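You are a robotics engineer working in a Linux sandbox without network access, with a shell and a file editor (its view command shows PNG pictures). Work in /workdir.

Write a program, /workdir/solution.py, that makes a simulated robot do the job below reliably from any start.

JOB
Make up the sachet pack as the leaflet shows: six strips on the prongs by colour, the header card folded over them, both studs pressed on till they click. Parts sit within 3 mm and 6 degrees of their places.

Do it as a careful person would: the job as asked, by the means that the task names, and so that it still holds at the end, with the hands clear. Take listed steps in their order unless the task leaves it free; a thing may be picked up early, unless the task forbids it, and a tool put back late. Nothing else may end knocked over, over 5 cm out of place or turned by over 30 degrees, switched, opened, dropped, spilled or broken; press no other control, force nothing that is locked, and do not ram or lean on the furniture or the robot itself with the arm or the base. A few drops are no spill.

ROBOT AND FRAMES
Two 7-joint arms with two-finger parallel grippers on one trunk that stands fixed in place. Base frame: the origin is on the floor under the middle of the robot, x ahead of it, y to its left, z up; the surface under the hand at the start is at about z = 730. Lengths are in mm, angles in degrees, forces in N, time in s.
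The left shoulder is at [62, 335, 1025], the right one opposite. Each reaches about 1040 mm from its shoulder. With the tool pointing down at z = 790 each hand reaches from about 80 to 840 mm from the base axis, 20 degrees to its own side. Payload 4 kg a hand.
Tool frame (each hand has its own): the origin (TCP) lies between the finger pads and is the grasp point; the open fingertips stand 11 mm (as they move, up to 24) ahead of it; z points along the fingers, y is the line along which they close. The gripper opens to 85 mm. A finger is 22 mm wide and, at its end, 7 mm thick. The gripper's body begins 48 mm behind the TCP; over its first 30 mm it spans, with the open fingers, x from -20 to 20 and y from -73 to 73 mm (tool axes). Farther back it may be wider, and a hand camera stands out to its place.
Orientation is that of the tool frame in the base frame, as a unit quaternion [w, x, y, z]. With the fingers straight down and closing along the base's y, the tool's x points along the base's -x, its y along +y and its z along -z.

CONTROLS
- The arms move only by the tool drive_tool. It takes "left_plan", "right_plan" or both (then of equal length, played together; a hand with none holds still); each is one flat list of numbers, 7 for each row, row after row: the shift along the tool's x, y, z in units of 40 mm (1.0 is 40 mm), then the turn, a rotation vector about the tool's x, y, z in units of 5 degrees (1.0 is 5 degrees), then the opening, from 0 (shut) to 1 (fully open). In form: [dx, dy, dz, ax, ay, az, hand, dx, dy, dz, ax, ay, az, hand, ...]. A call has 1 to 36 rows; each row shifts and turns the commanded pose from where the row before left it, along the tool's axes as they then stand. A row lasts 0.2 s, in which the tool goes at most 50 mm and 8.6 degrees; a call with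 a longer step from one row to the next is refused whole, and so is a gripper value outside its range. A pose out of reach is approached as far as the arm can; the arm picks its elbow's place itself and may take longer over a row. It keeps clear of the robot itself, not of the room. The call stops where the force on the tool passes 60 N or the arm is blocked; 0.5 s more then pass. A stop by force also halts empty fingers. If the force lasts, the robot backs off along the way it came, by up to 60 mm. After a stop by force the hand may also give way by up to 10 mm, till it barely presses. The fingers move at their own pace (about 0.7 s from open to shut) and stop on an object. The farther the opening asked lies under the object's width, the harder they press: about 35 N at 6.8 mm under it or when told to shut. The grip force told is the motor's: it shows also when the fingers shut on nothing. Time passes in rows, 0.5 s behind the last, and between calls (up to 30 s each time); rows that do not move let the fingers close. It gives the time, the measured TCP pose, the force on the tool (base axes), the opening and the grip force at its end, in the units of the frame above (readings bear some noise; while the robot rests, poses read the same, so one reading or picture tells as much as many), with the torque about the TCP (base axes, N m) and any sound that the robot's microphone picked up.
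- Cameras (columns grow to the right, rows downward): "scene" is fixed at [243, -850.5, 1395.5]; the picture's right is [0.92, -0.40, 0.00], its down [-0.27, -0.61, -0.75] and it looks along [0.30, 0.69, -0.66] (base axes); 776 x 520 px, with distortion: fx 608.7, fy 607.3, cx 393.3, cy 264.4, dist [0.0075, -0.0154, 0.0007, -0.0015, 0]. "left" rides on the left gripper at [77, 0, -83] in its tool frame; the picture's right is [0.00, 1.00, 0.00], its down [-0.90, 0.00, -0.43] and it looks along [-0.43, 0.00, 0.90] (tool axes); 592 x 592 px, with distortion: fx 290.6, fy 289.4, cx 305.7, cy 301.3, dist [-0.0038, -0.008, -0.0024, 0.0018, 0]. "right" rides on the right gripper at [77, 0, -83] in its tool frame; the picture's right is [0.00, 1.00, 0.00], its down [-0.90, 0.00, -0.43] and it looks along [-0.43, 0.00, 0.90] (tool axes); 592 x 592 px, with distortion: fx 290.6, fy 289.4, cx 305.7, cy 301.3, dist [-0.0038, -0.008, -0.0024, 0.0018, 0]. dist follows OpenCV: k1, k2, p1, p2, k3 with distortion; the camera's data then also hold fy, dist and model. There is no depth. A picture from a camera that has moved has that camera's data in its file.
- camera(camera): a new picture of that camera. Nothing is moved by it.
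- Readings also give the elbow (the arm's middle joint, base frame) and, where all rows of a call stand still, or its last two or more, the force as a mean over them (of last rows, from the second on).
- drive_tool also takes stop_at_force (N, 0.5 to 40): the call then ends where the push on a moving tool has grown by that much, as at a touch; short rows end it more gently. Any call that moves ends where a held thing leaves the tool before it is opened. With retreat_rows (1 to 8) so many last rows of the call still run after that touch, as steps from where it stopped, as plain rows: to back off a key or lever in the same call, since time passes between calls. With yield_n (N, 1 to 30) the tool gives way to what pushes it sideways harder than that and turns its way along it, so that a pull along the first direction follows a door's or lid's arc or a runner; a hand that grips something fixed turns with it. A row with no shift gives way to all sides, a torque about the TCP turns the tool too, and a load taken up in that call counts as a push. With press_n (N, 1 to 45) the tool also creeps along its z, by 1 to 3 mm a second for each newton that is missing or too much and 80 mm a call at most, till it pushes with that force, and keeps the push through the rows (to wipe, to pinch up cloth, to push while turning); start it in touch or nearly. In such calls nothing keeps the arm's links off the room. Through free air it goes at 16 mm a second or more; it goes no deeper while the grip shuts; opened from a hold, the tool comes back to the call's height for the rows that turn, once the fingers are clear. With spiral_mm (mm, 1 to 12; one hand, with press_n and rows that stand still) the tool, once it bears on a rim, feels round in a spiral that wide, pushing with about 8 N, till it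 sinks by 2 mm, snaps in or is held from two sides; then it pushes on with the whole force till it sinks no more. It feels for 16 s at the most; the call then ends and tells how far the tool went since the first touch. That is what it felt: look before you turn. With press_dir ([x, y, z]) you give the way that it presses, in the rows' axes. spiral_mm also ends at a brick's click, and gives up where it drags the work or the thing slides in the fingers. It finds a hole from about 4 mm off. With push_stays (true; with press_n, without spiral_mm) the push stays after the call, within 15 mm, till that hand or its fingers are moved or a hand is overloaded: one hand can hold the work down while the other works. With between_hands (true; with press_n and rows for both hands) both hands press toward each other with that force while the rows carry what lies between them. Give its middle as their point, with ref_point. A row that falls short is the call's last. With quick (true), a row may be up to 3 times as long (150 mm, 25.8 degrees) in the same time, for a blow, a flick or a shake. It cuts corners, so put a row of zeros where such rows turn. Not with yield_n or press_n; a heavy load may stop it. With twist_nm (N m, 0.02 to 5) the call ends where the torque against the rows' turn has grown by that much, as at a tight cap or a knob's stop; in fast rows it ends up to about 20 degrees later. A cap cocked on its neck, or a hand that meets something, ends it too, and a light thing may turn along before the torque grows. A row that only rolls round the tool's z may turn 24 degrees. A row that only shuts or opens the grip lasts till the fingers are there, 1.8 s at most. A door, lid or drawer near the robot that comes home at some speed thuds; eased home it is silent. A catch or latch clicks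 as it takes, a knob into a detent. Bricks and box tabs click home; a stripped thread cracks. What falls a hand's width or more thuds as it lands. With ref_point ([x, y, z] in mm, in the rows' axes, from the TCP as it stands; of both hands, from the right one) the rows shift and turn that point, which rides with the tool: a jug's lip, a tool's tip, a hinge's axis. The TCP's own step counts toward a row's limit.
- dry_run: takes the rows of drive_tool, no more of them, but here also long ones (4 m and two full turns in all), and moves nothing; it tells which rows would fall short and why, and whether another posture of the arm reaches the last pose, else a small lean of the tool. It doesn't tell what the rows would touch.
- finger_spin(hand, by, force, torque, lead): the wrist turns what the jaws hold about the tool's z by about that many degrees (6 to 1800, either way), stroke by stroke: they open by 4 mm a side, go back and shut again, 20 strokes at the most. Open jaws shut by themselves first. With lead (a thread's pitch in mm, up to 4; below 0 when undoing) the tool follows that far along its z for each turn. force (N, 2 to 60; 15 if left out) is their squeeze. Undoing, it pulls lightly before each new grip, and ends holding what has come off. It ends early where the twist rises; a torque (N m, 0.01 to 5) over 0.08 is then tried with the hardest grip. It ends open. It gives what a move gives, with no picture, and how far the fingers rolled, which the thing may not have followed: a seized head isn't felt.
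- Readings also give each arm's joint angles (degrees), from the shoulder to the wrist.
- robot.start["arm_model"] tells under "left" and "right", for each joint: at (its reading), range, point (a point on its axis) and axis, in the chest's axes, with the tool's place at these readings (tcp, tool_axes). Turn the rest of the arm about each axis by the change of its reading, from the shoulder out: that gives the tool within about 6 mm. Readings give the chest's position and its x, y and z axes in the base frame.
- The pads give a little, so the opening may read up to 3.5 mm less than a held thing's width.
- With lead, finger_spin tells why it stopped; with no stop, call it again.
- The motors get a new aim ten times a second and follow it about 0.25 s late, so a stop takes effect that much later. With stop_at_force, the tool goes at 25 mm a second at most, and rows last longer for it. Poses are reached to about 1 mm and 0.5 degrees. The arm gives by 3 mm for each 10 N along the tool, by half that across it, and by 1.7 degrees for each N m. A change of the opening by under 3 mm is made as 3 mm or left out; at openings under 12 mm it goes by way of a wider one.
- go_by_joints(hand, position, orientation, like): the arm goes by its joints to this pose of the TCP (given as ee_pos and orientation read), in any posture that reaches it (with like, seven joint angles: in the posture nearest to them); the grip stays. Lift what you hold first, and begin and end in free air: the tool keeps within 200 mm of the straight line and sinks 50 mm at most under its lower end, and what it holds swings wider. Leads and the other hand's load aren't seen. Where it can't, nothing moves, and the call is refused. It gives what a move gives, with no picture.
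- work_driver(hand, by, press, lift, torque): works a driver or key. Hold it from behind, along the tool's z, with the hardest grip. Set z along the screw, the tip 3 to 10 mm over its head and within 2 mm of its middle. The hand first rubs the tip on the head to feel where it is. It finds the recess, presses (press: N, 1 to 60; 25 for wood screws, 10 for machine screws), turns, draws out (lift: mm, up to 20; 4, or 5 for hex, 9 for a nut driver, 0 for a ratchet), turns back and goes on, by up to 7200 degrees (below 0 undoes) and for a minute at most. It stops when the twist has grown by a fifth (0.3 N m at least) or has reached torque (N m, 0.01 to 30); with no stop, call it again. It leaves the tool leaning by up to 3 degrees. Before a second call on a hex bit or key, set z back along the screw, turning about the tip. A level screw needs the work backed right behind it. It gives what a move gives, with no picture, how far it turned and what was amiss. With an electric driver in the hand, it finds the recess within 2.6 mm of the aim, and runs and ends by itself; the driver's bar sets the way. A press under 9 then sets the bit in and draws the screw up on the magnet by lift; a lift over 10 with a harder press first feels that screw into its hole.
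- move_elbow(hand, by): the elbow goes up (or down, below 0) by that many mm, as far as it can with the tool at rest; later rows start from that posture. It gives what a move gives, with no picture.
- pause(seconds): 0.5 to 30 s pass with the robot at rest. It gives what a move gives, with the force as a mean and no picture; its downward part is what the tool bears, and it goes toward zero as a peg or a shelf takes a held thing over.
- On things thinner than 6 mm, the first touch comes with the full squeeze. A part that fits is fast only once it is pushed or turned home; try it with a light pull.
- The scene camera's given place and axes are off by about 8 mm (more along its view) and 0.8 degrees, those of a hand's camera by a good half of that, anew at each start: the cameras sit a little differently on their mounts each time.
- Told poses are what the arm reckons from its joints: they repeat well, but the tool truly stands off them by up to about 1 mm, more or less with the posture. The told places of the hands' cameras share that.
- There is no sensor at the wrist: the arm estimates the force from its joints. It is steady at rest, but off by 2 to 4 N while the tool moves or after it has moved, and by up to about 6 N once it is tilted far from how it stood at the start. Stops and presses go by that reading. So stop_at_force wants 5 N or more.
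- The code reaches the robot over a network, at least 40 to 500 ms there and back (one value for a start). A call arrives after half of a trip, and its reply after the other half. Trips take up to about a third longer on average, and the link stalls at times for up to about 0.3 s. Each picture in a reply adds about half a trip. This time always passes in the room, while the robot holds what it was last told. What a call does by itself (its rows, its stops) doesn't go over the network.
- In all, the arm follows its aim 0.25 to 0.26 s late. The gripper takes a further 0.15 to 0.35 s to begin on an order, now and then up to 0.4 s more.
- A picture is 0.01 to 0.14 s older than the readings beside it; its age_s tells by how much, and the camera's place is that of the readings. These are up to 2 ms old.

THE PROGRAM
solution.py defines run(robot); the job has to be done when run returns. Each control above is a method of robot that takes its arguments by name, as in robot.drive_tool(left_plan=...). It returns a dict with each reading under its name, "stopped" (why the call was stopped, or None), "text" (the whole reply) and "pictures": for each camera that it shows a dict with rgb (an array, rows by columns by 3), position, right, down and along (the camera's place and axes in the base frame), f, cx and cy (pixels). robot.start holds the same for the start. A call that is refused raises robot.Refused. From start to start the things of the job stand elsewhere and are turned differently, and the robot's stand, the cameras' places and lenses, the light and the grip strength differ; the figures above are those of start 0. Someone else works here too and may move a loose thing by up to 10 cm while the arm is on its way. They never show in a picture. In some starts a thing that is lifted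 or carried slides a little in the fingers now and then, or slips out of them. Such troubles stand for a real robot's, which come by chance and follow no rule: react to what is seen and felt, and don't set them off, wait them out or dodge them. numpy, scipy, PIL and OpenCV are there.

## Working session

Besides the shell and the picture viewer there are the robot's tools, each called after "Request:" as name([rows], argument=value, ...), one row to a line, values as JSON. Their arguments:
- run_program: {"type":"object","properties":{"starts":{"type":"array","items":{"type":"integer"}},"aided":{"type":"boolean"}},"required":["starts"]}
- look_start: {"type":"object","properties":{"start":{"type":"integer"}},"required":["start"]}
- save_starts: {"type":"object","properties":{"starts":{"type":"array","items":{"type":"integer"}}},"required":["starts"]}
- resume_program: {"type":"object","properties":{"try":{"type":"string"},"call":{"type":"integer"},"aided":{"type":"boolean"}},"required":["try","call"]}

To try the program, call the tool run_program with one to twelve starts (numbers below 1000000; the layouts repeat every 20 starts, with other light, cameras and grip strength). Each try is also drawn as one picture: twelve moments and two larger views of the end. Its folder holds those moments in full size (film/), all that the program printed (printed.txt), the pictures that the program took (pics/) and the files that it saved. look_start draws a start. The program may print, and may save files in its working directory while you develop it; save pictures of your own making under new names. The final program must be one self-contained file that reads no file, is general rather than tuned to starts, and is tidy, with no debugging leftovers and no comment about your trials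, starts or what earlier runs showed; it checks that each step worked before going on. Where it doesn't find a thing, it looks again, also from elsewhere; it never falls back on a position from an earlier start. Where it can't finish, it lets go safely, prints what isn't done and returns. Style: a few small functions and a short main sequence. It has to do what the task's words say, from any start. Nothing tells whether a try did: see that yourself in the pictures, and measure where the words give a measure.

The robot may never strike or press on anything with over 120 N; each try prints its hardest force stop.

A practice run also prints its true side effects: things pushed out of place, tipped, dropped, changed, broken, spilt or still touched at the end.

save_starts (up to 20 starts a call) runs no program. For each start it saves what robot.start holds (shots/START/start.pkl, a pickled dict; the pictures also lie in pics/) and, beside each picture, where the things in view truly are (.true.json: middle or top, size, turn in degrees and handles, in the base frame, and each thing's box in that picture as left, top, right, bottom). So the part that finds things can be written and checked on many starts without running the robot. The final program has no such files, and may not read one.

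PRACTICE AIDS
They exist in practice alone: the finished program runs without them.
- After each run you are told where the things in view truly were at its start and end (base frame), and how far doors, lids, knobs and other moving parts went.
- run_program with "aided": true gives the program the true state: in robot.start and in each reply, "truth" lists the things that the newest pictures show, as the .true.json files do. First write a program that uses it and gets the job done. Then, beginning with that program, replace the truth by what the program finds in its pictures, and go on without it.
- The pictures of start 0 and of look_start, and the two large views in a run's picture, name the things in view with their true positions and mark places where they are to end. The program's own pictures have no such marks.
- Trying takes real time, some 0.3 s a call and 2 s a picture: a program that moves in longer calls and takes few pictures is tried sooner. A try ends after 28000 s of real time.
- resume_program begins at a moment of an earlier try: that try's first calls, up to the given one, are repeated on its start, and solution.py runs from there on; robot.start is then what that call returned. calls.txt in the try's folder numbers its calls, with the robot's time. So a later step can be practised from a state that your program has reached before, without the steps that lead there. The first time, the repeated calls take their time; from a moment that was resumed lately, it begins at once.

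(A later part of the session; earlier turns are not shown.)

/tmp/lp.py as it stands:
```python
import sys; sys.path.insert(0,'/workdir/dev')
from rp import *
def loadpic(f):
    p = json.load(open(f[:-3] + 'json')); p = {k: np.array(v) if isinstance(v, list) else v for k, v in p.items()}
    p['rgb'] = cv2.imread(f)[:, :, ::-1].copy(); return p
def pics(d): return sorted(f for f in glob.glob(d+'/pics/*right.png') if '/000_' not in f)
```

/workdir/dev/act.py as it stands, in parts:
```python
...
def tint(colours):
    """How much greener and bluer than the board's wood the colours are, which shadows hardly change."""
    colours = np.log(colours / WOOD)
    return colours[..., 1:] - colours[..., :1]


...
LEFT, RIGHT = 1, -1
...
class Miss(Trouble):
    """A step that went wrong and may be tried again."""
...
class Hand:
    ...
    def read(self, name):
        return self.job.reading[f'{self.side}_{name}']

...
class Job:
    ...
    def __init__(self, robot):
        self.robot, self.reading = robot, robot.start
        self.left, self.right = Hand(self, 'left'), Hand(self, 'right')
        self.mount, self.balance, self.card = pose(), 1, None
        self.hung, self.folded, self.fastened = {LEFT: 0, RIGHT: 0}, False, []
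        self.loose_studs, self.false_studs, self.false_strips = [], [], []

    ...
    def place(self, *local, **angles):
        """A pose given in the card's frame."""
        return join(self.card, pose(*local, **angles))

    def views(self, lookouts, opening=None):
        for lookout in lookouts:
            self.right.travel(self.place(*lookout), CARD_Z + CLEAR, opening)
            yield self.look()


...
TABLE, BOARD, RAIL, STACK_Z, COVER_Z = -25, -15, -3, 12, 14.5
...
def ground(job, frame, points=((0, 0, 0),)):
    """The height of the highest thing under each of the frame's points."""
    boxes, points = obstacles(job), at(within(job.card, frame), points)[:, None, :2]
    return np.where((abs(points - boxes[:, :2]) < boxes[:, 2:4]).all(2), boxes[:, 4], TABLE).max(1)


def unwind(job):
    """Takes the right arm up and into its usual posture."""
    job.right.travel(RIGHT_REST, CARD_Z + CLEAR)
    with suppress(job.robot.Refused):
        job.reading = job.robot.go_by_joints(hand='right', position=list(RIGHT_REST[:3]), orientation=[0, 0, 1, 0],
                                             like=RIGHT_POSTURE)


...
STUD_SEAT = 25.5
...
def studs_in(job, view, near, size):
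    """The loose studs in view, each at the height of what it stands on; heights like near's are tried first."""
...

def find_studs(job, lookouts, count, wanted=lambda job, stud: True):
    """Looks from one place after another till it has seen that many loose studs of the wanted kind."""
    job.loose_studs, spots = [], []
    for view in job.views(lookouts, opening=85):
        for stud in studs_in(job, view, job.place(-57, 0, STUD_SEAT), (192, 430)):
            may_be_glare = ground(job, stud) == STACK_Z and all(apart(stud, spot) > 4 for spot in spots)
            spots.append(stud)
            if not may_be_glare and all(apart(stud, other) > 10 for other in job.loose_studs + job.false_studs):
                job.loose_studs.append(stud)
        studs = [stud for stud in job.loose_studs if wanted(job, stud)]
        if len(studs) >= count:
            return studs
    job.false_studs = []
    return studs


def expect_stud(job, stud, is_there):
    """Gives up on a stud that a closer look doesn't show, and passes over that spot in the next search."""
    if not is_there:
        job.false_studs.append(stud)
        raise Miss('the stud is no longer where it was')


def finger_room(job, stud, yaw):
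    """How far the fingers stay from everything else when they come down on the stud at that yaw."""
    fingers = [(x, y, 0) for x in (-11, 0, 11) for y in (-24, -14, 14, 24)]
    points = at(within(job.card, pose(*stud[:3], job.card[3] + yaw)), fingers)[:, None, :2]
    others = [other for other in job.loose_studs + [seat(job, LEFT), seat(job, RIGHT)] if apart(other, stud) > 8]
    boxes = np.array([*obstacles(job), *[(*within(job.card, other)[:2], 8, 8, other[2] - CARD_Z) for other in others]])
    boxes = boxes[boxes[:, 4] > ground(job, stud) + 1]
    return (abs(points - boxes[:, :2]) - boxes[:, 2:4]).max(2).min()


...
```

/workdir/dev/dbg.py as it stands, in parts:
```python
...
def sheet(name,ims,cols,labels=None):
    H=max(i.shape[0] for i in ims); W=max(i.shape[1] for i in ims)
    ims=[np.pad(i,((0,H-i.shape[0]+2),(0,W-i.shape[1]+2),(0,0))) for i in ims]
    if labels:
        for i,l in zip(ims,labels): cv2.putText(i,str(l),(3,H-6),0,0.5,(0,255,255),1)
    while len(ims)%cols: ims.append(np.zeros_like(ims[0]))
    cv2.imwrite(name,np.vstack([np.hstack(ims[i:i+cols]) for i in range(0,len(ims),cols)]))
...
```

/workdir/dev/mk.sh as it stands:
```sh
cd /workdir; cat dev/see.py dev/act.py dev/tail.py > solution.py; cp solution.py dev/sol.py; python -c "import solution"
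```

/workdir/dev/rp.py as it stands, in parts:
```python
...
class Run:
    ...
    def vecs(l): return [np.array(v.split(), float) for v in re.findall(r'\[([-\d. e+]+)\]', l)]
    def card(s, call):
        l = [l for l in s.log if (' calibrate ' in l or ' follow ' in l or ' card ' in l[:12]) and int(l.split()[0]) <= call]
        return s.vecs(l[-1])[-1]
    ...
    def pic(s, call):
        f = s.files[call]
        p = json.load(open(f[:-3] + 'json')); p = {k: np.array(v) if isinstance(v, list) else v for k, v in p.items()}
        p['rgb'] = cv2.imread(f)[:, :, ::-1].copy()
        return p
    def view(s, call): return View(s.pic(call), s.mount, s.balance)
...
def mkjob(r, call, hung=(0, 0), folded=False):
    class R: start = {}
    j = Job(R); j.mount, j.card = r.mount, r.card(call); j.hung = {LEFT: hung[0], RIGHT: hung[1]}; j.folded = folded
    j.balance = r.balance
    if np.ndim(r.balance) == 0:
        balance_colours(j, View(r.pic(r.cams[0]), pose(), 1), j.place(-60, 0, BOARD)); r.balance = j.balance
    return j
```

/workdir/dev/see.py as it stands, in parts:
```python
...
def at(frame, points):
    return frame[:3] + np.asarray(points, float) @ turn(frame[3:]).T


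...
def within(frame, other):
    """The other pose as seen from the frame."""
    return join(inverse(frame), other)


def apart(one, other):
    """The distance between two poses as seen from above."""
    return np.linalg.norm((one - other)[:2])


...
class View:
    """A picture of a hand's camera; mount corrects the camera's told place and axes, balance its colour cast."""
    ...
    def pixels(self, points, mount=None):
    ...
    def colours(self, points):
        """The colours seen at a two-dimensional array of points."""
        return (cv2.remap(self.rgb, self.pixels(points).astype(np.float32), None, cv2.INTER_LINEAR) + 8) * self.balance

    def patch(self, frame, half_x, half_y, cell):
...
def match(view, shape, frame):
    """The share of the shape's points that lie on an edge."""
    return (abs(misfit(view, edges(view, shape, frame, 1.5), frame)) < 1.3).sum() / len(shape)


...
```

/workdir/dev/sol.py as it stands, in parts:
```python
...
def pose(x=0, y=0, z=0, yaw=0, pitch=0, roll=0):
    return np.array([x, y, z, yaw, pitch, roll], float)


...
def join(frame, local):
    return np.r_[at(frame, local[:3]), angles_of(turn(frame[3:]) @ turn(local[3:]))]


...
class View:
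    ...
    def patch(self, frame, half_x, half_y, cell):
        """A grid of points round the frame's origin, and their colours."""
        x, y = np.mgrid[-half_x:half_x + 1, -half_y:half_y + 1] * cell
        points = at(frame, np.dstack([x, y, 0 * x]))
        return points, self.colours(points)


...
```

View /workdir/v/a.png

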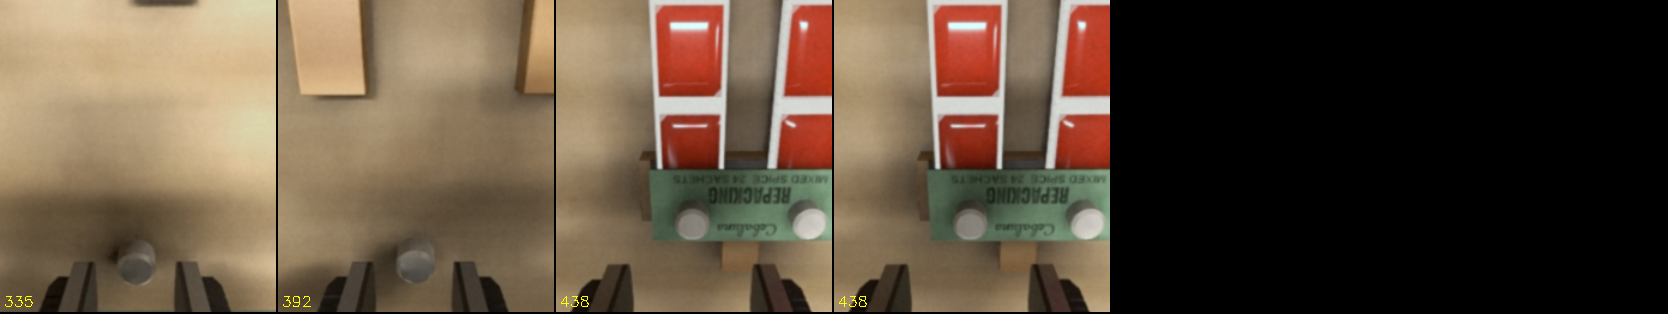

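```bash
cd /workdir && cat > /tmp/a.py <<'E'
import sys; sys.path.insert(0,'/tmp')
from lp import *
r=Run('050_start509'); ims=[]; print(r.balance)
for c,xy in (235,(78,-134)),(284,(79,-133)),(359,(51,150)),(333,(79,-133)):
    v=r.view(c); f=join(r.card(c),pose(*xy,-4.5))
    t=tint(v.patch(f,4,4,1)[1]); print(c,np.median(t,axis=(0,1)),np.median(v.patch(f,4,4,1)[1]/r.balance-8,axis=(0,1)))
    pts,col=v.patch(f,35,35,1)
    g,b=cv2.split(cv2.GaussianBlur(tint(col),(0,0),1))
    m=np.dstack([(b>0.14)*255,(g<0.27)*255,0*g]).astype(np.uint8)
    ims+=[cv2.resize(x,None,fx=2.5,fy=2.5) for x in (np.clip(col*0.85,0,255).astype(np.uint8)[:,:,::-1],m)]
sheet('v/a.png',ims,8)
E
python /tmp/a.py
```

```text
[0.87 1.05 1.19]
235 [0.32 0.58] [254.61 254.45 225.67]
284 [0.29 0.54] [254.72 248.76 217.14]
359 [0.32 0.57] [254.55 254.5  224.22]
333 [0.23 0.48] [254.71 233.68 204.11]
```

View /workdir/v/a.png

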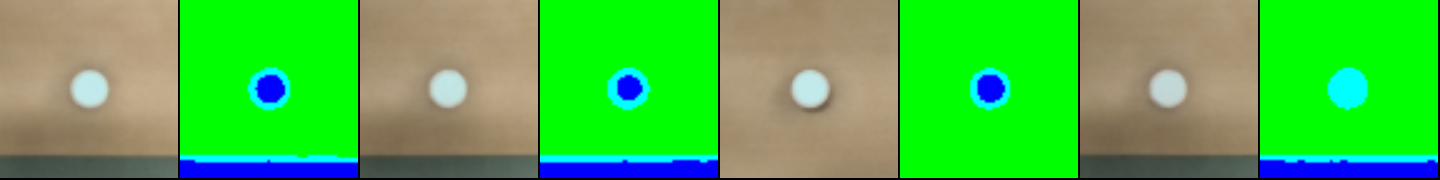

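```bash
cd /workdir && python - <<'E'
p='dev/see.py'; s=open(p).read()
a='''        """The colours seen at a two-dimensional array of points."""
        return (cv2.remap(self.rgb, self.pixels(points).astype(np.float32), None, cv2.INTER_LINEAR) + 8) * self.balance
'''
b='''        """The colours seen at a two-dimensional array of points; what is overexposed stays white."""
        colours = cv2.remap(self.rgb, self.pixels(points).astype(np.float32), None, cv2.INTER_LINEAR)
        return np.minimum((colours + 8) * self.balance, (255 + 8) * self.balance.min())
'''
assert a in s; s=s.replace(a,b); open(p,'w').write(s)
p='dev/act.py'; s=open(p).read()
a="self.mount, self.balance, self.card = pose(), 1, None"; assert a in s
s=s.replace(a,"self.mount, self.balance, self.card = pose(), np.ones(3, np.float32), None"); open(p,'w').write(s)
p='dev/rp.py'; s=open(p).read()
s=s.replace("View(r.pic(r.cams[0]), pose(), 1)","View(r.pic(r.cams[0]), pose(), np.ones(3, np.float32))"); open(p,'w').write(s)
E
sh dev/mk.sh; cat > dev/studtest.py <<'E'
import sys; sys.path.insert(0,'/tmp')
from lp import *
from multiprocessing import Pool
sol.LOG=lambda *a:None
def one(d):
    r=Run(d); first=r.at('comb')[5]; j=mkjob(r,first,(3,3))
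    logs=[(int(l.split()[0]),r.vecs(l)[0]) for l in r.log if re.match(r'\d+   stud \[',l)]
    snaps=r.at('snap'); cov=r.at(' cover ')
    real=[p for c,p in logs if abs(p[2]+4.5)<1 and sum(np.linalg.norm((p-q)[:2])<4 for _,q in logs)>1]
    hit=miss=0; fals=[]; T=[]; M=[]
    for c in r.cams:
        if c<=first or c>snaps[-1]: continue
        j.card=r.card(c); j.folded=c>=cov[0]; j.fastened=[RIGHT]*(c>snaps[0]); v=r.view(c)
        if v.picture['position'][2]<755+150: continue
        f=[within(j.card,s) for s in studs_in(j,v,j.place(-57,0,STUD_SEAT),(192,430))]
        for s in f:
            if any(apart(s[:3],p)<5 for p in real):
                hit+=1; T.append(np.median(tint(v.patch(join(j.card,s),4,4,1)[1]),axis=(0,1)))
            elif abs(s[2]-22.5)>1: fals.append((c,*map(int,s[:3])))
        M+=[(c,*map(int,p)) for k,p in logs if k==c and abs(p[2]+4.5)<1 and not any(apart(s[:3],p)<5 for s in f)]
    T=np.array(T)
    return f'{d[9:]} hit {hit} g<{T[:,0].max():.2f} b>{T[:,1].min():.2f} false {fals[:4]} lost {M}'.replace(' false [] lost []','')
with Pool(2) as P: print(*P.map(one,[d[5:] for d in sorted(glob.glob('runs/050_*')+glob.glob('runs/040_*')+glob.glob('runs/028_*'))]),sep=' | ')
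E
OMP_NUM_THREADS=1 python dev/studtest.py
```

```text
201 hit 11 g<0.13 b>0.31 false [(209, -21, -85, -4)] lost [] | 202 hit 7 g<0.11 b>0.30 | 203 hit 6 g<0.11 b>0.31 | 204 hit 6 g<0.13 b>0.30 | 205 hit 9 g<0.13 b>0.33 | 206 hit 9 g<0.13 b>0.31 | 207 hit 7 g<0.13 b>0.31 | 208 hit 6 g<0.12 b>0.30 | 209 hit 6 g<0.13 b>0.31 | 212 hit 6 g<0.13 b>0.34 | 220 hit 10 g<0.16 b>0.38 | 230 hit 7 g<0.13 b>0.28 | 250 hit 7 g<0.13 b>0.28 | 253 hit 7 g<0.13 b>0.32 | 256 hit 12 g<0.15 b>0.30 false [(208, -20, -85, -4), (238, 114, 87, -14)] lost [] | 259 hit 10 g<0.13 b>0.30 | 314 hit 6 g<0.14 b>0.35 | 430 hit 7 g<0.13 b>0.28 | 439 hit 7 g<0.13 b>0.33 | 445 hit 9 g<0.15 b>0.33 | 464 hit 7 g<0.13 b>0.31 | 500 hit 10 g<0.15 b>0.36 | 509 hit 32 g<0.13 b>0.32 false [(242, 115, -48, -14), (331, -11, -41, 25)] lost [] | 511 hit 6 g<0.13 b>0.30 false [(209, -105, 71, -4)] lost [] | 515 hit 8 g<0.14 b>0.27 false [(302, 114, -37, -14)] lost [] | 536 hit 7 g<0.14 b>0.31
```

```bash
cd /workdir && python - <<'E'
p='dev/act.py'; s=open(p).read()
i=s.index('def find_studs('); j=s.index('def finger_room(')
s=s[:i]+'''def find_studs(job, lookouts, count, wanted=lambda job, stud: True):
    """Looks from one place after another till it has seen that many loose studs of the wanted kind."""
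    def doubts(stud):
        return sum(apart(stud, spot) < 10 for spot in job.false_studs)

    job.loose_studs, spots = [], []
    for view in job.views(lookouts, opening=85):
        for stud in studs_in(job, view, job.place(-57, 0, STUD_SEAT), (192, 430)):
            may_be_glare = ground(job, stud) == STACK_Z and all(apart(stud, spot) > 4 for spot in spots)
            spots.append(stud)
            if not may_be_glare and doubts(stud) < 4 and all(apart(stud, other) > 10 for other in job.loose_studs):
                job.loose_studs.append(stud)
        studs = sorted((stud for stud in job.loose_studs if wanted(job, stud)), key=doubts)
        if len(studs) >= count and not doubts(studs[count - 1]):
            break
    return studs


def expect_stud(job, stud, is_there):
    """Leaves a stud that a closer look doesn't show; the next search will doubt that spot."""
    if not is_there:
        job.false_studs.append(stud)
        raise Miss('the stud is no longer where it was')


'''+s[j:]
open(p,'w').write(s)
E
sh dev/mk.sh; cp dev/act.py dev/act_v9.py; cp dev/see.py dev/see_v9.py; python dev/final.py && python -c "import solution" && cp solution.py dev/final_v9.py
```

```text
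1067 lines; longest 119
```

Request:
run_program(starts=[600,601,602,603,604,605,606,607,608,609,612,613])

```text
start 600: the program ran to its end; ended at 416 s after 299 calls; force stops 0; side effects: none; picture: runs/051_start600/film.png
truly, at the start (base frame, mm): pepper strip middle [500.0, -155.0, 754.0], turned -90.0 degrees; pepper strip middle [500.0, -473.0, 754.0], turned -90.0 degrees; turmeric strip middle [500.0, -87.0, 754.0], turned -90.0 degrees; turmeric strip middle [500.0, -541.0, 754.0], turned -90.0 degrees; chilli strip middle [500.0, -19.0, 754.0], turned -90.0 degrees; chilli strip middle [500.0, -405.0, 754.0], turned -90.0 degrees; fastener stud middle [554.0, -124.0, 746.0], turned 31.0 degrees; fastener stud middle [552.0, -434.0, 746.0], turned -39.0 degrees; second sachet of the other chilli strip middle [452.0, -405.0, 754.0], turned to 0.0 degrees (shut -60.0, open 60.0); second sachet of the other pepper strip middle [452.0, -473.0, 754.0], turned to 0.0 degrees (shut -60.0, open 60.0); third sachet of the other chilli strip middle [412.0, -405.0, 754.0], turned to -0.0 degrees (shut -60.0, open 60.0); third sachet of the other pepper strip middle [412.0, -473.0, 754.0], turned to -0.0 degrees (shut -60.0, open 60.0); header card middle [526.0, -280.0, 764.0], turned -90.0 degrees; header card spine middle [551.0, -280.0, 755.0], turned to -0.0 degrees (shut 90.0, open 0.0); last sachet of the other chilli strip middle [372.0, -405.0, 754.0], turned to 0.0 degrees (shut -60.0, open 60.0); second sachet of the other turmeric strip middle [452.0, -541.0, 754.0], turned to 0.0 degrees (shut -60.0, open 60.0)
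truly, at the end (base frame, mm): pepper strip middle [510.0, -254.0, 757.0], turned -90.0 degrees; pepper strip middle [510.0, -305.0, 757.0], turned -90.0 degrees; turmeric strip middle [511.0, -253.0, 761.0], turned -90.0 degrees; turmeric strip middle [510.0, -305.0, 761.0], turned -90.0 degrees; chilli strip middle [511.0, -254.0, 765.0], turned -90.0 degrees; chilli strip middle [510.0, -305.0, 765.0], turned -90.0 degrees; fastener stud middle [530.0, -254.0, 776.0], turned 33.0 degrees; fastener stud middle [530.0, -306.0, 776.0], turned -35.0 degrees; third sachet of the first chilli strip middle [423.0, -253.0, 765.0], turned to -0.0 degrees (shut -60.0, open 60.0); second sachet of the first chilli strip middle [463.0, -253.0, 765.0], turned to 0.0 degrees (shut -60.0, open 60.0); last sachet of the first chilli strip middle [383.0, -253.0, 765.0], turned to 0.0 degrees (shut -60.0, open 60.0); third sachet of the first turmeric strip middle [423.0, -254.0, 761.0], turned to -0.0 degrees (shut -60.0, open 60.0); third sachet of the other chilli strip middle [422.0, -305.0, 765.0], turned to -0.0 degrees (shut -60.0, open 60.0); second sachet of the first turmeric strip middle [463.0, -254.0, 761.0], turned to 0.0 degrees (shut -60.0, open 60.0); second sachet of the other chilli strip middle [462.0, -305.0, 765.0], turned to 0.0 degrees (shut -60.0, open 60.0); last sachet of the first turmeric strip middle [383.0, -254.0, 761.0], turned to 0.0 degrees (shut -60.0, open 60.0)
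truly, parts that move: second sachet of the other chilli strip turns from -60 (shut) to 60 (open) degrees: 0 at the start, -0.6 to 57.3 on the way, 0 at the end; second sachet of the other pepper strip turns from -60 (shut) to 60 (open) degrees: 0 at the start, -0.1 to 57.4 on the way, 0 at the end; third sachet of the other chilli strip turns from -60 (shut) to 60 (open) degrees: -0 at the start, -9.7 to 15.9 on the way, -0 at the end; third sachet of the other pepper strip turns from -60 (shut) to 60 (open) degrees: -0 at the start, -9.4 to 15.9 on the way, -0 at the end; header card spine turns from 90 (shut) to 0 (open) degrees: -0 at the start, -0 to 97.5 on the way, 88.2 at the end; last sachet of the other chilli strip turns from -60 (shut) to 60 (open) degrees: 0 at the start, 0 to 3.3 on the way, 3.3 at the end; second sachet of the other turmeric strip turns from -60 (shut) to 60 (open) degrees: 0 at the start, -0.7 to 58.9 on the way, 0 at the end; third sachet of the first pepper strip turns from -60 (shut) to 60 (open) degrees: -0 at the start, -10.2 to 16 on the way, -0 at the end

start 601: the program ran to its end; ended at 405 s after 275 calls; force stops 0; side effects: none; picture: runs/051_start601/film.png
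truly, at the start (base frame, mm): pepper strip middle [450.0, -105.0, 754.0], turned -90.0 degrees; pepper strip middle [450.0, -423.0, 754.0], turned -90.0 degrees; turmeric strip middle [450.0, -37.0, 754.0], turned -90.0 degrees; turmeric strip middle [450.0, -491.0, 754.0], turned -90.0 degrees; chilli strip middle [450.0, 31.0, 754.0], turned -90.0 degrees; chilli strip middle [450.0, -355.0, 754.0], turned -90.0 degrees; fastener stud middle [545.0, -147.0, 746.0], turned 171.0 degrees; fastener stud middle [542.0, -300.0, 746.0], turned -173.0 degrees; second sachet of the other chilli strip middle [402.0, -355.0, 754.0], turned to 0.0 degrees (shut -60.0, open 60.0); second sachet of the first chilli strip middle [402.0, 31.0, 754.0], turned to 0.0 degrees (shut -60.0, open 60.0); second sachet of the other pepper strip middle [402.0, -423.0, 754.0], turned to 0.0 degrees (shut -60.0, open 60.0); third sachet of the first chilli strip middle [362.0, 31.0, 754.0], turned to -0.0 degrees (shut -60.0, open 60.0); header card middle [476.0, -230.0, 764.0], turned -90.0 degrees; third sachet of the other chilli strip middle [362.0, -355.0, 754.0], turned to -0.0 degrees (shut -60.0, open 60.0); third sachet of the other pepper strip middle [362.0, -423.0, 754.0], turned to -0.0 degrees (shut -60.0, open 60.0); header card spine middle [501.0, -230.0, 755.0], turned to -0.0 degrees (shut 90.0, open 0.0)
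truly, at the end (base frame, mm): pepper strip middle [461.0, -204.0, 757.0], turned -90.0 degrees; turmeric strip middle [461.0, -204.0, 761.0], turned -90.0 degrees; chilli strip middle [462.0, -204.0, 765.0], turned -91.0 degrees; chilli strip middle [461.0, -256.0, 765.0], turned -90.0 degrees; fastener stud middle [480.0, -204.0, 776.0], turned 171.0 degrees; fastener stud middle [480.0, -256.0, 776.0], turned -171.0 degrees; second sachet of the other chilli strip middle [413.0, -255.0, 765.0], turned to 0.0 degrees (shut -60.0, open 60.0); header card front middle [477.0, -230.0, 769.0], turned to 91.3 degrees (shut 90.0, open 0.0); second sachet of the first chilli strip middle [413.0, -203.0, 765.0], turned to 0.0 degrees (shut -60.0, open 60.0); second sachet of the other turmeric strip middle [413.0, -256.0, 761.0], turned to 0.0 degrees (shut -60.0, open 60.0); third sachet of the other chilli strip middle [373.0, -255.0, 765.0], turned to -0.0 degrees (shut -60.0, open 60.0); second sachet of the first turmeric strip middle [412.0, -203.0, 761.0], turned to 0.0 degrees (shut -60.0, open 60.0); second sachet of the other pepper strip middle [412.0, -256.0, 757.0], turned to 0.0 degrees (shut -60.0, open 60.0); third sachet of the first chilli strip middle [373.0, -203.0, 765.0], turned to -0.0 degrees (shut -60.0, open 60.0); third sachet of the other turmeric strip middle [373.0, -256.0, 761.0], turned to -0.0 degrees (shut -60.0, open 60.0); header card middle [476.0, -230.0, 764.0], turned -90.0 degrees
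truly, parts that move: second sachet of the other chilli strip turns from -60 (shut) to 60 (open) degrees: 0 at the start, -0.7 to 57.7 on the way, 0 at the end; second sachet of the first chilli strip turns from -60 (shut) to 60 (open) degrees: 0 at the start, -8.2 to 57.7 on the way, 0 at the end; second sachet of the other pepper strip turns from -60 (shut) to 60 (open) degrees: 0 at the start, -0.2 to 57.8 on the way, 0 at the end; third sachet of the first chilli strip turns from -60 (shut) to 60 (open) degrees: -0 at the start, -9.5 to 16.1 on the way, -0 at the end; third sachet of the other chilli strip turns from -60 (shut) to 60 (open) degrees: -0 at the start, -9.4 to 16.1 on the way, -0 at the end; third sachet of the other pepper strip turns from -60 (shut) to 60 (open) degrees: -0 at the start, -9.4 to 16.1 on the way, -0 at the end; header card spine turns from 90 (shut) to 0 (open) degrees: -0 at the start, -0 to 100.1 on the way, 87.7 at the end; kitchen scale tare button slides from 0 (shut) to 2 (open) mm: -0 at the start, -0 to -0 on the way, -0 at the end

start 602: the program ran to its end; ended at 377 s after 273 calls; force stops 0; side effects: none; picture: runs/051_start602/film.png
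truly, at the start (base frame, mm): pepper strip middle [450.0, -105.0, 754.0], turned -90.0 degrees; pepper strip middle [450.0, -423.0, 754.0], turned -90.0 degrees; turmeric strip middle [450.0, -37.0, 754.0], turned -90.0 degrees; turmeric strip middle [450.0, -491.0, 754.0], turned -90.0 degrees; chilli strip middle [450.0, 31.0, 754.0], turned -90.0 degrees; chilli strip middle [450.0, -355.0, 754.0], turned -90.0 degrees; fastener stud middle [547.0, -106.0, 746.0], turned -56.0 degrees; fastener stud middle [528.0, -307.0, 746.0], turned 30.0 degrees; second sachet of the other chilli strip middle [402.0, -355.0, 754.0], turned to 0.0 degrees (shut -60.0, open 60.0); header card middle [476.0, -230.0, 764.0], turned -90.0 degrees; third sachet of the other chilli strip middle [362.0, -355.0, 754.0], turned to -0.0 degrees (shut -60.0, open 60.0); header card spine middle [501.0, -230.0, 755.0], turned to -0.0 degrees (shut 90.0, open 0.0); second sachet of the other pepper strip middle [402.0, -423.0, 754.0], turned to 0.0 degrees (shut -60.0, open 60.0); header card front middle [526.0, -230.0, 755.0], turned to -0.0 degrees (shut 90.0, open 0.0); last sachet of the other chilli strip middle [322.0, -355.0, 754.0], turned to 0.0 degrees (shut -60.0, open 60.0); second sachet of the first chilli strip middle [402.0, 31.0, 754.0], turned to 0.0 degrees (shut -60.0, open 60.0)
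truly, at the end (base frame, mm): pepper strip middle [460.0, -205.0, 757.0], turned -90.0 degrees; pepper strip middle [460.0, -256.0, 757.0], turned -90.0 degrees; turmeric strip middle [461.0, -205.0, 761.0], turned -90.0 degrees; turmeric strip middle [461.0, -256.0, 761.0], turned -90.0 degrees; chilli strip middle [460.0, -205.0, 765.0], turned -89.0 degrees; chilli strip middle [461.0, -256.0, 765.0], turned -90.0 degrees; fastener stud middle [480.0, -204.0, 776.0], turned -56.0 degrees; fastener stud middle [480.0, -256.0, 776.0], turned 30.0 degrees; second sachet of the other chilli strip middle [413.0, -257.0, 765.0], turned to 0.0 degrees (shut -60.0, open 60.0); header card front middle [476.0, -230.0, 769.0], turned to 90.3 degrees (shut 90.0, open 0.0); second sachet of the first chilli strip middle [412.0, -205.0, 765.0], turned to 0.0 degrees (shut -60.0, open 60.0); second sachet of the other turmeric strip middle [413.0, -257.0, 761.0], turned to 0.0 degrees (shut -60.0, open 60.0); third sachet of the other chilli strip middle [373.0, -257.0, 765.0], turned to -0.0 degrees (shut -60.0, open 60.0); second sachet of the first turmeric strip middle [413.0, -205.0, 761.0], turned to 0.0 degrees (shut -60.0, open 60.0); second sachet of the other pepper strip middle [412.0, -257.0, 757.0], turned to 0.0 degrees (shut -60.0, open 60.0); third sachet of the first chilli strip middle [372.0, -206.0, 765.0], turned to -0.0 degrees (shut -60.0, open 60.0)
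truly, parts that move: second sachet of the other chilli strip turns from -60 (shut) to 60 (open) degrees: 0 at the start, -0.6 to 57.4 on the way, 0 at the end; third sachet of the other chilli strip turns from -60 (shut) to 60 (open) degrees: -0 at the start, -10.2 to 16 on the way, -0 at the end; header card spine turns from 90 (shut) to 0 (open) degrees: -0 at the start, -0 to 97.5 on the way, 88.8 at the end; second sachet of the other pepper strip turns from -60 (shut) to 60 (open) degrees: 0 at the start, -0.1 to 57.5 on the way, 0 at the end; header card front turns from 90 (shut) to 0 (open) degrees: -0 at the start, -0 to 96.4 on the way, 90.3 at the end; last sachet of the other chilli strip turns from -60 (shut) to 60 (open) degrees: 0 at the start, 0 to 3.3 on the way, 3.3 at the end; second sachet of the first chilli strip turns from -60 (shut) to 60 (open) degrees: 0 at the start, -6.3 to 58.1 on the way, 0 at the end; kitchen scale tare button slides from 0 (shut) to 2 (open) mm: -0 at the start, -0 to -0 on the way, -0 at the end

start 603: the program ran to its end; ended at 454 s after 288 calls; force stops 0; side effects: none; picture: runs/051_start603/film.png
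truly, at the start (base frame, mm): pepper strip middle [450.0, -105.0, 754.0], turned -90.0 degrees; pepper strip middle [450.0, -423.0, 754.0], turned -90.0 degrees; turmeric strip middle [450.0, -37.0, 754.0], turned -90.0 degrees; turmeric strip middle [450.0, -491.0, 754.0], turned -90.0 degrees; chilli strip middle [450.0, 31.0, 754.0], turned -90.0 degrees; chilli strip middle [450.0, -355.0, 754.0], turned -90.0 degrees; fastener stud middle [557.0, -64.0, 746.0], turned -53.0 degrees; fastener stud middle [566.0, -301.0, 746.0], turned -44.0 degrees; second sachet of the other chilli strip middle [402.0, -355.0, 754.0], turned to 0.0 degrees (shut -60.0, open 60.0); second sachet of the other pepper strip middle [402.0, -423.0, 754.0], turned to 0.0 degrees (shut -60.0, open 60.0); third sachet of the other chilli strip middle [362.0, -355.0, 754.0], turned to -0.0 degrees (shut -60.0, open 60.0); header card middle [476.0, -230.0, 764.0], turned -90.0 degrees; third sachet of the other pepper strip middle [362.0, -423.0, 754.0], turned to -0.0 degrees (shut -60.0, open 60.0); header card spine middle [501.0, -230.0, 755.0], turned to -0.0 degrees (shut 90.0, open 0.0); second sachet of the other turmeric strip middle [402.0, -491.0, 754.0], turned to 0.0 degrees (shut -60.0, open 60.0); header card front middle [526.0, -230.0, 755.0], turned to -0.0 degrees (shut 90.0, open 0.0)
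truly, at the end (base frame, mm): pepper strip middle [461.0, -204.0, 757.0], turned -89.0 degrees; pepper strip middle [460.0, -256.0, 757.0], turned -90.0 degrees; turmeric strip middle [461.0, -204.0, 761.0], turned -90.0 degrees; turmeric strip middle [461.0, -256.0, 761.0], turned -90.0 degrees; chilli strip middle [461.0, -204.0, 765.0], turned -90.0 degrees; chilli strip middle [461.0, -256.0, 765.0], turned -90.0 degrees; fastener stud middle [480.0, -204.0, 776.0], turned -54.0 degrees; fastener stud middle [480.0, -256.0, 776.0], turned -44.0 degrees; second sachet of the other chilli strip middle [413.0, -256.0, 765.0], turned to 0.0 degrees (shut -60.0, open 60.0); header card front middle [476.0, -230.0, 769.0], turned to 90.8 degrees (shut 90.0, open 0.0); second sachet of the first chilli strip middle [413.0, -204.0, 765.0], turned to 0.0 degrees (shut -60.0, open 60.0); second sachet of the other turmeric strip middle [413.0, -256.0, 761.0], turned to 0.0 degrees (shut -60.0, open 60.0); third sachet of the other chilli strip middle [373.0, -256.0, 765.0], turned to -0.0 degrees (shut -60.0, open 60.0); second sachet of the first turmeric strip middle [413.0, -204.0, 761.0], turned to 0.0 degrees (shut -60.0, open 60.0); second sachet of the other pepper strip middle [412.0, -256.0, 757.0], turned to 0.0 degrees (shut -60.0, open 60.0); third sachet of the first chilli strip middle [373.0, -204.0, 765.0], turned to -0.0 degrees (shut -60.0, open 60.0)
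truly, parts that move: second sachet of the other chilli strip turns from -60 (shut) to 60 (open) degrees: 0 at the start, -0.6 to 57.4 on the way, 0 at the end; second sachet of the other pepper strip turns from -60 (shut) to 60 (open) degrees: 0 at the start, -0.2 to 58.6 on the way, 0 at the end; third sachet of the other chilli strip turns from -60 (shut) to 60 (open) degrees: -0 at the start, -9.7 to 15.9 on the way, -0 at the end; third sachet of the other pepper strip turns from -60 (shut) to 60 (open) degrees: -0 at the start, -9.7 to 16.5 on the way, -0 at the end; header card spine turns from 90 (shut) to 0 (open) degrees: -0 at the start, -0 to 99.4 on the way, 88.2 at the end; second sachet of the other turmeric strip turns from -60 (shut) to 60 (open) degrees: 0 at the start, -0.6 to 57.7 on the way, 0 at the end; header card front turns from 90 (shut) to 0 (open) degrees: -0 at the start, -0 to 101.5 on the way, 90.8 at the end; kitchen scale tare button slides from 0 (shut) to 2 (open) mm: -0 at the start, -0 to -0 on the way, -0 at the end

start 604: the program ran to its end; ended at 430 s after 278 calls; force stops 0; side effects: none; picture: runs/051_start604/film.png
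truly, at the start (base frame, mm): pepper strip middle [450.0, -55.0, 754.0], turned -90.0 degrees; pepper strip middle [450.0, -373.0, 754.0], turned -90.0 degrees; turmeric strip middle [450.0, 13.0, 754.0], turned -90.0 degrees; turmeric strip middle [450.0, -441.0, 754.0], turned -90.0 degrees; chilli strip middle [450.0, 81.0, 754.0], turned -90.0 degrees; chilli strip middle [450.0, -305.0, 754.0], turned -90.0 degrees; fastener stud middle [530.0, -61.0, 746.0], turned 168.0 degrees; fastener stud middle [563.0, -294.0, 746.0], turned 14.0 degrees; header card middle [476.0, -180.0, 764.0], turned -90.0 degrees; header card spine middle [501.0, -180.0, 755.0], turned to -0.0 degrees (shut 90.0, open 0.0); header card front middle [526.0, -180.0, 755.0], turned to -0.0 degrees (shut 90.0, open 0.0); second sachet of the first chilli strip middle [402.0, 81.0, 754.0], turned to 0.0 degrees (shut -60.0, open 60.0); second sachet of the other chilli strip middle [402.0, -305.0, 754.0], turned to 0.0 degrees (shut -60.0, open 60.0); third sachet of the first chilli strip middle [362.0, 81.0, 754.0], turned to -0.0 degrees (shut -60.0, open 60.0); sachet pack leaflet middle [718.0, -155.0, 863.0], turned -88.0 degrees; sachet pack work board middle [405.0, -180.0, 744.0], turned -90.0 degrees
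truly, at the end (base frame, mm): pepper strip middle [461.0, -154.0, 757.0], turned -90.0 degrees; pepper strip middle [460.0, -207.0, 757.0], turned -90.0 degrees; turmeric strip middle [460.0, -155.0, 761.0], turned -91.0 degrees; turmeric strip middle [460.0, -207.0, 761.0], turned -90.0 degrees; chilli strip middle [460.0, -155.0, 765.0], turned -90.0 degrees; chilli strip middle [461.0, -207.0, 765.0], turned -90.0 degrees; fastener stud middle [480.0, -155.0, 776.0], turned 167.0 degrees; fastener stud middle [480.0, -207.0, 776.0], turned 15.0 degrees; second sachet of the other chilli strip middle [413.0, -207.0, 765.0], turned to 0.0 degrees (shut -60.0, open 60.0); second sachet of the other turmeric strip middle [412.0, -207.0, 761.0], turned to 0.0 degrees (shut -60.0, open 60.0); header card front middle [476.0, -181.0, 769.0], turned to 88.4 degrees (shut 90.0, open 0.0); third sachet of the other chilli strip middle [373.0, -207.0, 765.0], turned to -0.0 degrees (shut -60.0, open 60.0); second sachet of the other pepper strip middle [412.0, -207.0, 757.0], turned to 0.0 degrees (shut -60.0, open 60.0); third sachet of the other turmeric strip middle [372.0, -207.0, 761.0], turned to -0.0 degrees (shut -60.0, open 60.0); second sachet of the first chilli strip middle [412.0, -154.0, 765.0], turned to 0.0 degrees (shut -60.0, open 60.0); third sachet of the other pepper strip middle [372.0, -207.0, 757.0], turned to -0.0 degrees (shut -60.0, open 60.0)
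truly, parts that move: header card spine turns from 90 (shut) to 0 (open) degrees: -0 at the start, -0 to 97.5 on the way, 90.7 at the end; header card front turns from 90 (shut) to 0 (open) degrees: -0 at the start, -0 to 97.5 on the way, 88.4 at the end; second sachet of the first chilli strip turns from -60 (shut) to 60 (open) degrees: 0 at the start, -7.7 to 58 on the way, 0 at the end; second sachet of the other chilli strip turns from -60 (shut) to 60 (open) degrees: 0 at the start, -0.7 to 57.4 on the way, 0 at the end; third sachet of the first chilli strip turns from -60 (shut) to 60 (open) degrees: -0 at the start, -9.2 to 16.2 on the way, -0 at the end; third sachet of the other chilli strip turns from -60 (shut) to 60 (open) degrees: -0 at the start, -9.5 to 16 on the way, -0 at the end; second sachet of the other pepper strip turns from -60 (shut) to 60 (open) degrees: 0 at the start, 0 to 57.7 on the way, 0 at the end; last sachet of the other chilli strip turns from -60 (shut) to 60 (open) degrees: 0 at the start, 0 to 3.3 on the way, 3.3 at the end

start 605: the program ran to its end; ended at 364 s after 272 calls; force stops 0; side effects: none; picture: runs/051_start605/film.png
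truly, at the start (base frame, mm): pepper strip middle [450.0, -55.0, 754.0], turned -90.0 degrees; pepper strip middle [450.0, -373.0, 754.0], turned -90.0 degrees; turmeric strip middle [450.0, 13.0, 754.0], turned -90.0 degrees; turmeric strip middle [450.0, -441.0, 754.0], turned -90.0 degrees; chilli strip middle [450.0, 81.0, 754.0], turned -90.0 degrees; chilli strip middle [450.0, -305.0, 754.0], turned -90.0 degrees; fastener stud middle [577.0, -22.0, 746.0], turned 102.0 degrees; fastener stud middle [495.0, -255.0, 746.0], turned 151.0 degrees; header card middle [476.0, -180.0, 764.0], turned -90.0 degrees; header card spine middle [501.0, -180.0, 755.0], turned to -0.0 degrees (shut 90.0, open 0.0); header card front middle [526.0, -180.0, 755.0], turned to -0.0 degrees (shut 90.0, open 0.0); sachet pack work board middle [405.0, -180.0, 744.0], turned -90.0 degrees; second sachet of the first chilli strip middle [402.0, 81.0, 754.0], turned to 0.0 degrees (shut -60.0, open 60.0); second sachet of the first pepper strip middle [402.0, -55.0, 754.0], turned to 0.0 degrees (shut -60.0, open 60.0); second sachet of the other chilli strip middle [402.0, -305.0, 754.0], turned to 0.0 degrees (shut -60.0, open 60.0); third sachet of the first chilli strip middle [362.0, 81.0, 754.0], turned to -0.0 degrees (shut -60.0, open 60.0)
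truly, at the end (base frame, mm): pepper strip middle [460.0, -155.0, 757.0], turned -90.0 degrees; pepper strip middle [461.0, -207.0, 757.0], turned -90.0 degrees; turmeric strip middle [461.0, -155.0, 761.0], turned -90.0 degrees; turmeric strip middle [461.0, -207.0, 761.0], turned -90.0 degrees; chilli strip middle [461.0, -155.0, 765.0], turned -90.0 degrees; chilli strip middle [461.0, -207.0, 765.0], turned -90.0 degrees; fastener stud middle [480.0, -154.0, 776.0], turned 101.0 degrees; fastener stud middle [480.0, -206.0, 776.0], turned -140.0 degrees; second sachet of the other chilli strip middle [413.0, -207.0, 765.0], turned to 0.0 degrees (shut -60.0, open 60.0); second sachet of the other turmeric strip middle [413.0, -207.0, 761.0], turned to 0.0 degrees (shut -60.0, open 60.0); header card front middle [477.0, -180.0, 769.0], turned to 91.0 degrees (shut 90.0, open 0.0); third sachet of the other chilli strip middle [373.0, -207.0, 765.0], turned to -0.0 degrees (shut -60.0, open 60.0); second sachet of the other pepper strip middle [413.0, -207.0, 757.0], turned to 0.0 degrees (shut -60.0, open 60.0); third sachet of the other turmeric strip middle [373.0, -207.0, 761.0], turned to -0.0 degrees (shut -60.0, open 60.0); second sachet of the first chilli strip middle [413.0, -155.0, 765.0], turned to 0.0 degrees (shut -60.0, open 60.0); third sachet of the other pepper strip middle [373.0, -207.0, 757.0], turned to -0.0 degrees (shut -60.0, open 60.0)
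truly, parts that move: header card spine turns from 90 (shut) to 0 (open) degrees: -0 at the start, -0 to 97.5 on the way, 88.1 at the end; header card front turns from 90 (shut) to 0 (open) degrees: -0 at the start, -0 to 97.9 on the way, 91 at the end; second sachet of the first chilli strip turns from -60 (shut) to 60 (open) degrees: 0 at the start, -6.3 to 57.8 on the way, 0 at the end; second sachet of the first pepper strip turns from -60 (shut) to 60 (open) degrees: 0 at the start, -2.3 to 57.7 on the way, 0 at the end; second sachet of the other chilli strip turns from -60 (shut) to 60 (open) degrees: 0 at the start, -0.6 to 57.3 on the way, 0 at the end; third sachet of the first chilli strip turns from -60 (shut) to 60 (open) degrees: -0 at the start, -9.4 to 16.1 on the way, -0 at the end; third sachet of the first pepper strip turns from -60 (shut) to 60 (open) degrees: -0 at the start, -9.5 to 16.1 on the way, -0 at the end; kitchen scale tare button slides from 0 (shut) to 2 (open) mm: -0 at the start, -0 to -0 on the way, -0 at the end

start 606: the program ran to its end; ended at 398 s after 286 calls; force stops 0; side effects: none; picture: runs/051_start606/film.png
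truly, at the start (base frame, mm): pepper strip middle [450.0, -105.0, 754.0], turned -90.0 degrees; pepper strip middle [450.0, -423.0, 754.0], turned -90.0 degrees; turmeric strip middle [450.0, -37.0, 754.0], turned -90.0 degrees; turmeric strip middle [450.0, -491.0, 754.0], turned -90.0 degrees; chilli strip middle [450.0, 31.0, 754.0], turned -90.0 degrees; chilli strip middle [450.0, -355.0, 754.0], turned -90.0 degrees; fastener stud middle [546.0, -60.0, 746.0], turned 156.0 degrees; fastener stud middle [509.0, -355.0, 746.0], turned -103.0 degrees; second sachet of the first chilli strip middle [402.0, 31.0, 754.0], turned to 0.0 degrees (shut -60.0, open 60.0); kitchen scale tare button middle [564.0, 395.0, 779.0], slid to -0.0 (shut 0.0, open 2.0); third sachet of the first chilli strip middle [362.0, 31.0, 754.0], turned to -0.0 degrees (shut -60.0, open 60.0); second sachet of the first turmeric strip middle [402.0, -37.0, 754.0], turned to 0.0 degrees (shut -60.0, open 60.0); last sachet of the first chilli strip middle [322.0, 31.0, 754.0], turned to 0.0 degrees (shut -60.0, open 60.0); header card middle [476.0, -230.0, 764.0], turned -90.0 degrees; second sachet of the other chilli strip middle [402.0, -355.0, 754.0], turned to 0.0 degrees (shut -60.0, open 60.0); header card spine middle [501.0, -230.0, 755.0], turned to -0.0 degrees (shut 90.0, open 0.0)
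truly, at the end (base frame, mm): pepper strip middle [461.0, -204.0, 757.0], turned -89.0 degrees; pepper strip middle [461.0, -256.0, 757.0], turned -89.0 degrees; turmeric strip middle [461.0, -204.0, 761.0], turned -90.0 degrees; turmeric strip middle [461.0, -256.0, 761.0], turned -90.0 degrees; chilli strip middle [461.0, -204.0, 765.0], turned -90.0 degrees; chilli strip middle [461.0, -257.0, 765.0], turned -90.0 degrees; fastener stud middle [480.0, -204.0, 776.0], turned 155.0 degrees; fastener stud middle [480.0, -256.0, 776.0], turned -102.0 degrees; second sachet of the other chilli strip middle [413.0, -257.0, 765.0], turned to 0.0 degrees (shut -60.0, open 60.0); header card front middle [476.0, -230.0, 769.0], turned to 88.0 degrees (shut 90.0, open 0.0); second sachet of the first chilli strip middle [413.0, -204.0, 765.0], turned to 0.0 degrees (shut -60.0, open 60.0); second sachet of the other turmeric strip middle [413.0, -257.0, 761.0], turned to 0.0 degrees (shut -60.0, open 60.0); third sachet of the other chilli strip middle [373.0, -257.0, 765.0], turned to -0.0 degrees (shut -60.0, open 60.0); second sachet of the first turmeric strip middle [413.0, -204.0, 761.0], turned to 0.0 degrees (shut -60.0, open 60.0); second sachet of the other pepper strip middle [413.0, -257.0, 757.0], turned to 0.0 degrees (shut -60.0, open 60.0); third sachet of the first chilli strip middle [373.0, -204.0, 765.0], turned to -0.0 degrees (shut -60.0, open 60.0)
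truly, parts that move: second sachet of the first chilli strip turns from -60 (shut) to 60 (open) degrees: 0 at the start, -9.5 to 57.8 on the way, 0 at the end; kitchen scale tare button slides from 0 (shut) to 2 (open) mm: -0 at the start, -0 to -0 on the way, -0 at the end; third sachet of the first chilli strip turns from -60 (shut) to 60 (open) degrees: -0 at the start, -9.5 to 16.1 on the way, -0 at the end; second sachet of the first turmeric strip turns from -60 (shut) to 60 (open) degrees: 0 at the start, -8.3 to 57.8 on the way, 0 at the end; last sachet of the first chilli strip turns from -60 (shut) to 60 (open) degrees: 0 at the start, 0 to 3.4 on the way, 3.4 at the end; second sachet of the other chilli strip turns from -60 (shut) to 60 (open) degrees: 0 at the start, -1 to 57.6 on the way, 0 at the end; header card spine turns from 90 (shut) to 0 (open) degrees: -0 at the start, -0 to 97.5 on the way, 91.1 at the end; third sachet of the other chilli strip turns from -60 (shut) to 60 (open) degrees: -0 at the start, -9.8 to 16 on the way, -0 at the end

start 607: the program ran to its end; ended at 371 s after 277 calls; force stops 0; side effects: none; picture: runs/051_start607/film.png
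truly, at the start (base frame, mm): pepper strip middle [450.0, -105.0, 754.0], turned -90.0 degrees; pepper strip middle [450.0, -423.0, 754.0], turned -90.0 degrees; turmeric strip middle [450.0, -37.0, 754.0], turned -90.0 degrees; turmeric strip middle [450.0, -491.0, 754.0], turned -90.0 degrees; chilli strip middle [450.0, 31.0, 754.0], turned -90.0 degrees; chilli strip middle [450.0, -355.0, 754.0], turned -90.0 degrees; fastener stud middle [548.0, -73.0, 746.0], turned 135.0 degrees; fastener stud middle [513.0, -366.0, 746.0], turned -81.0 degrees; header card front middle [526.0, -230.0, 755.0], turned to -0.0 degrees (shut 90.0, open 0.0); header card middle [476.0, -230.0, 764.0], turned -90.0 degrees; header card spine middle [501.0, -230.0, 755.0], turned to -0.0 degrees (shut 90.0, open 0.0); sachet pack leaflet middle [735.0, -281.0, 863.0], turned -82.0 degrees; second sachet of the other chilli strip middle [402.0, -355.0, 754.0], turned to 0.0 degrees (shut -60.0, open 60.0); second sachet of the other pepper strip middle [402.0, -423.0, 754.0], turned to 0.0 degrees (shut -60.0, open 60.0); third sachet of the other chilli strip middle [362.0, -355.0, 754.0], turned to -0.0 degrees (shut -60.0, open 60.0); second sachet of the first chilli strip middle [402.0, 31.0, 754.0], turned to 0.0 degrees (shut -60.0, open 60.0)
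truly, at the end (base frame, mm): pepper strip middle [461.0, -203.0, 757.0], turned -90.0 degrees; pepper strip middle [461.0, -256.0, 757.0], turned -91.0 degrees; turmeric strip middle [461.0, -203.0, 761.0], turned -90.0 degrees; turmeric strip middle [461.0, -256.0, 761.0], turned -91.0 degrees; chilli strip middle [461.0, -203.0, 765.0], turned -90.0 degrees; chilli strip middle [461.0, -256.0, 765.0], turned -90.0 degrees; fastener stud middle [480.0, -204.0, 776.0], turned 135.0 degrees; fastener stud middle [480.0, -256.0, 776.0], turned -80.0 degrees; second sachet of the other chilli strip middle [413.0, -255.0, 765.0], turned to 0.0 degrees (shut -60.0, open 60.0); header card front middle [476.0, -230.0, 769.0], turned to 88.2 degrees (shut 90.0, open 0.0); second sachet of the first chilli strip middle [413.0, -203.0, 765.0], turned to 0.0 degrees (shut -60.0, open 60.0); second sachet of the other turmeric strip middle [413.0, -255.0, 761.0], turned to 0.0 degrees (shut -60.0, open 60.0); third sachet of the other chilli strip middle [373.0, -255.0, 765.0], turned to -0.0 degrees (shut -60.0, open 60.0); second sachet of the first turmeric strip middle [413.0, -203.0, 761.0], turned to 0.0 degrees (shut -60.0, open 60.0); second sachet of the other pepper strip middle [412.0, -255.0, 757.0], turned to 0.0 degrees (shut -60.0, open 60.0); third sachet of the first chilli strip middle [373.0, -203.0, 765.0], turned to -0.0 degrees (shut -60.0, open 60.0)
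truly, parts that move: header card front turns from 90 (shut) to 0 (open) degrees: -0 at the start, -0 to 93.4 on the way, 88.2 at the end; header card spine turns from 90 (shut) to 0 (open) degrees: -0 at the start, -0 to 97.5 on the way, 90.9 at the end; second sachet of the other chilli strip turns from -60 (shut) to 60 (open) degrees: 0 at the start, -0.6 to 57.4 on the way, 0 at the end; second sachet of the other pepper strip turns from -60 (shut) to 60 (open) degrees: 0 at the start, -0.4 to 57.7 on the way, 0 at the end; third sachet of the other chilli strip turns from -60 (shut) to 60 (open) degrees: -0 at the start, -9.4 to 16 on the way, -0 at the end; second sachet of the first chilli strip turns from -60 (shut) to 60 (open) degrees: 0 at the start, -9.6 to 55.9 on the way, 0 at the end; kitchen scale tare button slides from 0 (shut) to 2 (open) mm: -0 at the start, -0 to -0 on the way, -0 at the end; second sachet of the first pepper strip turns from -60 (shut) to 60 (open) degrees: 0 at the start, -1.7 to 55.5 on the way, 0 at the end

start 608: the program ran to its end; ended at 514 s after 273 calls; force stops 0; side effects: none; picture: runs/051_start608/film.png
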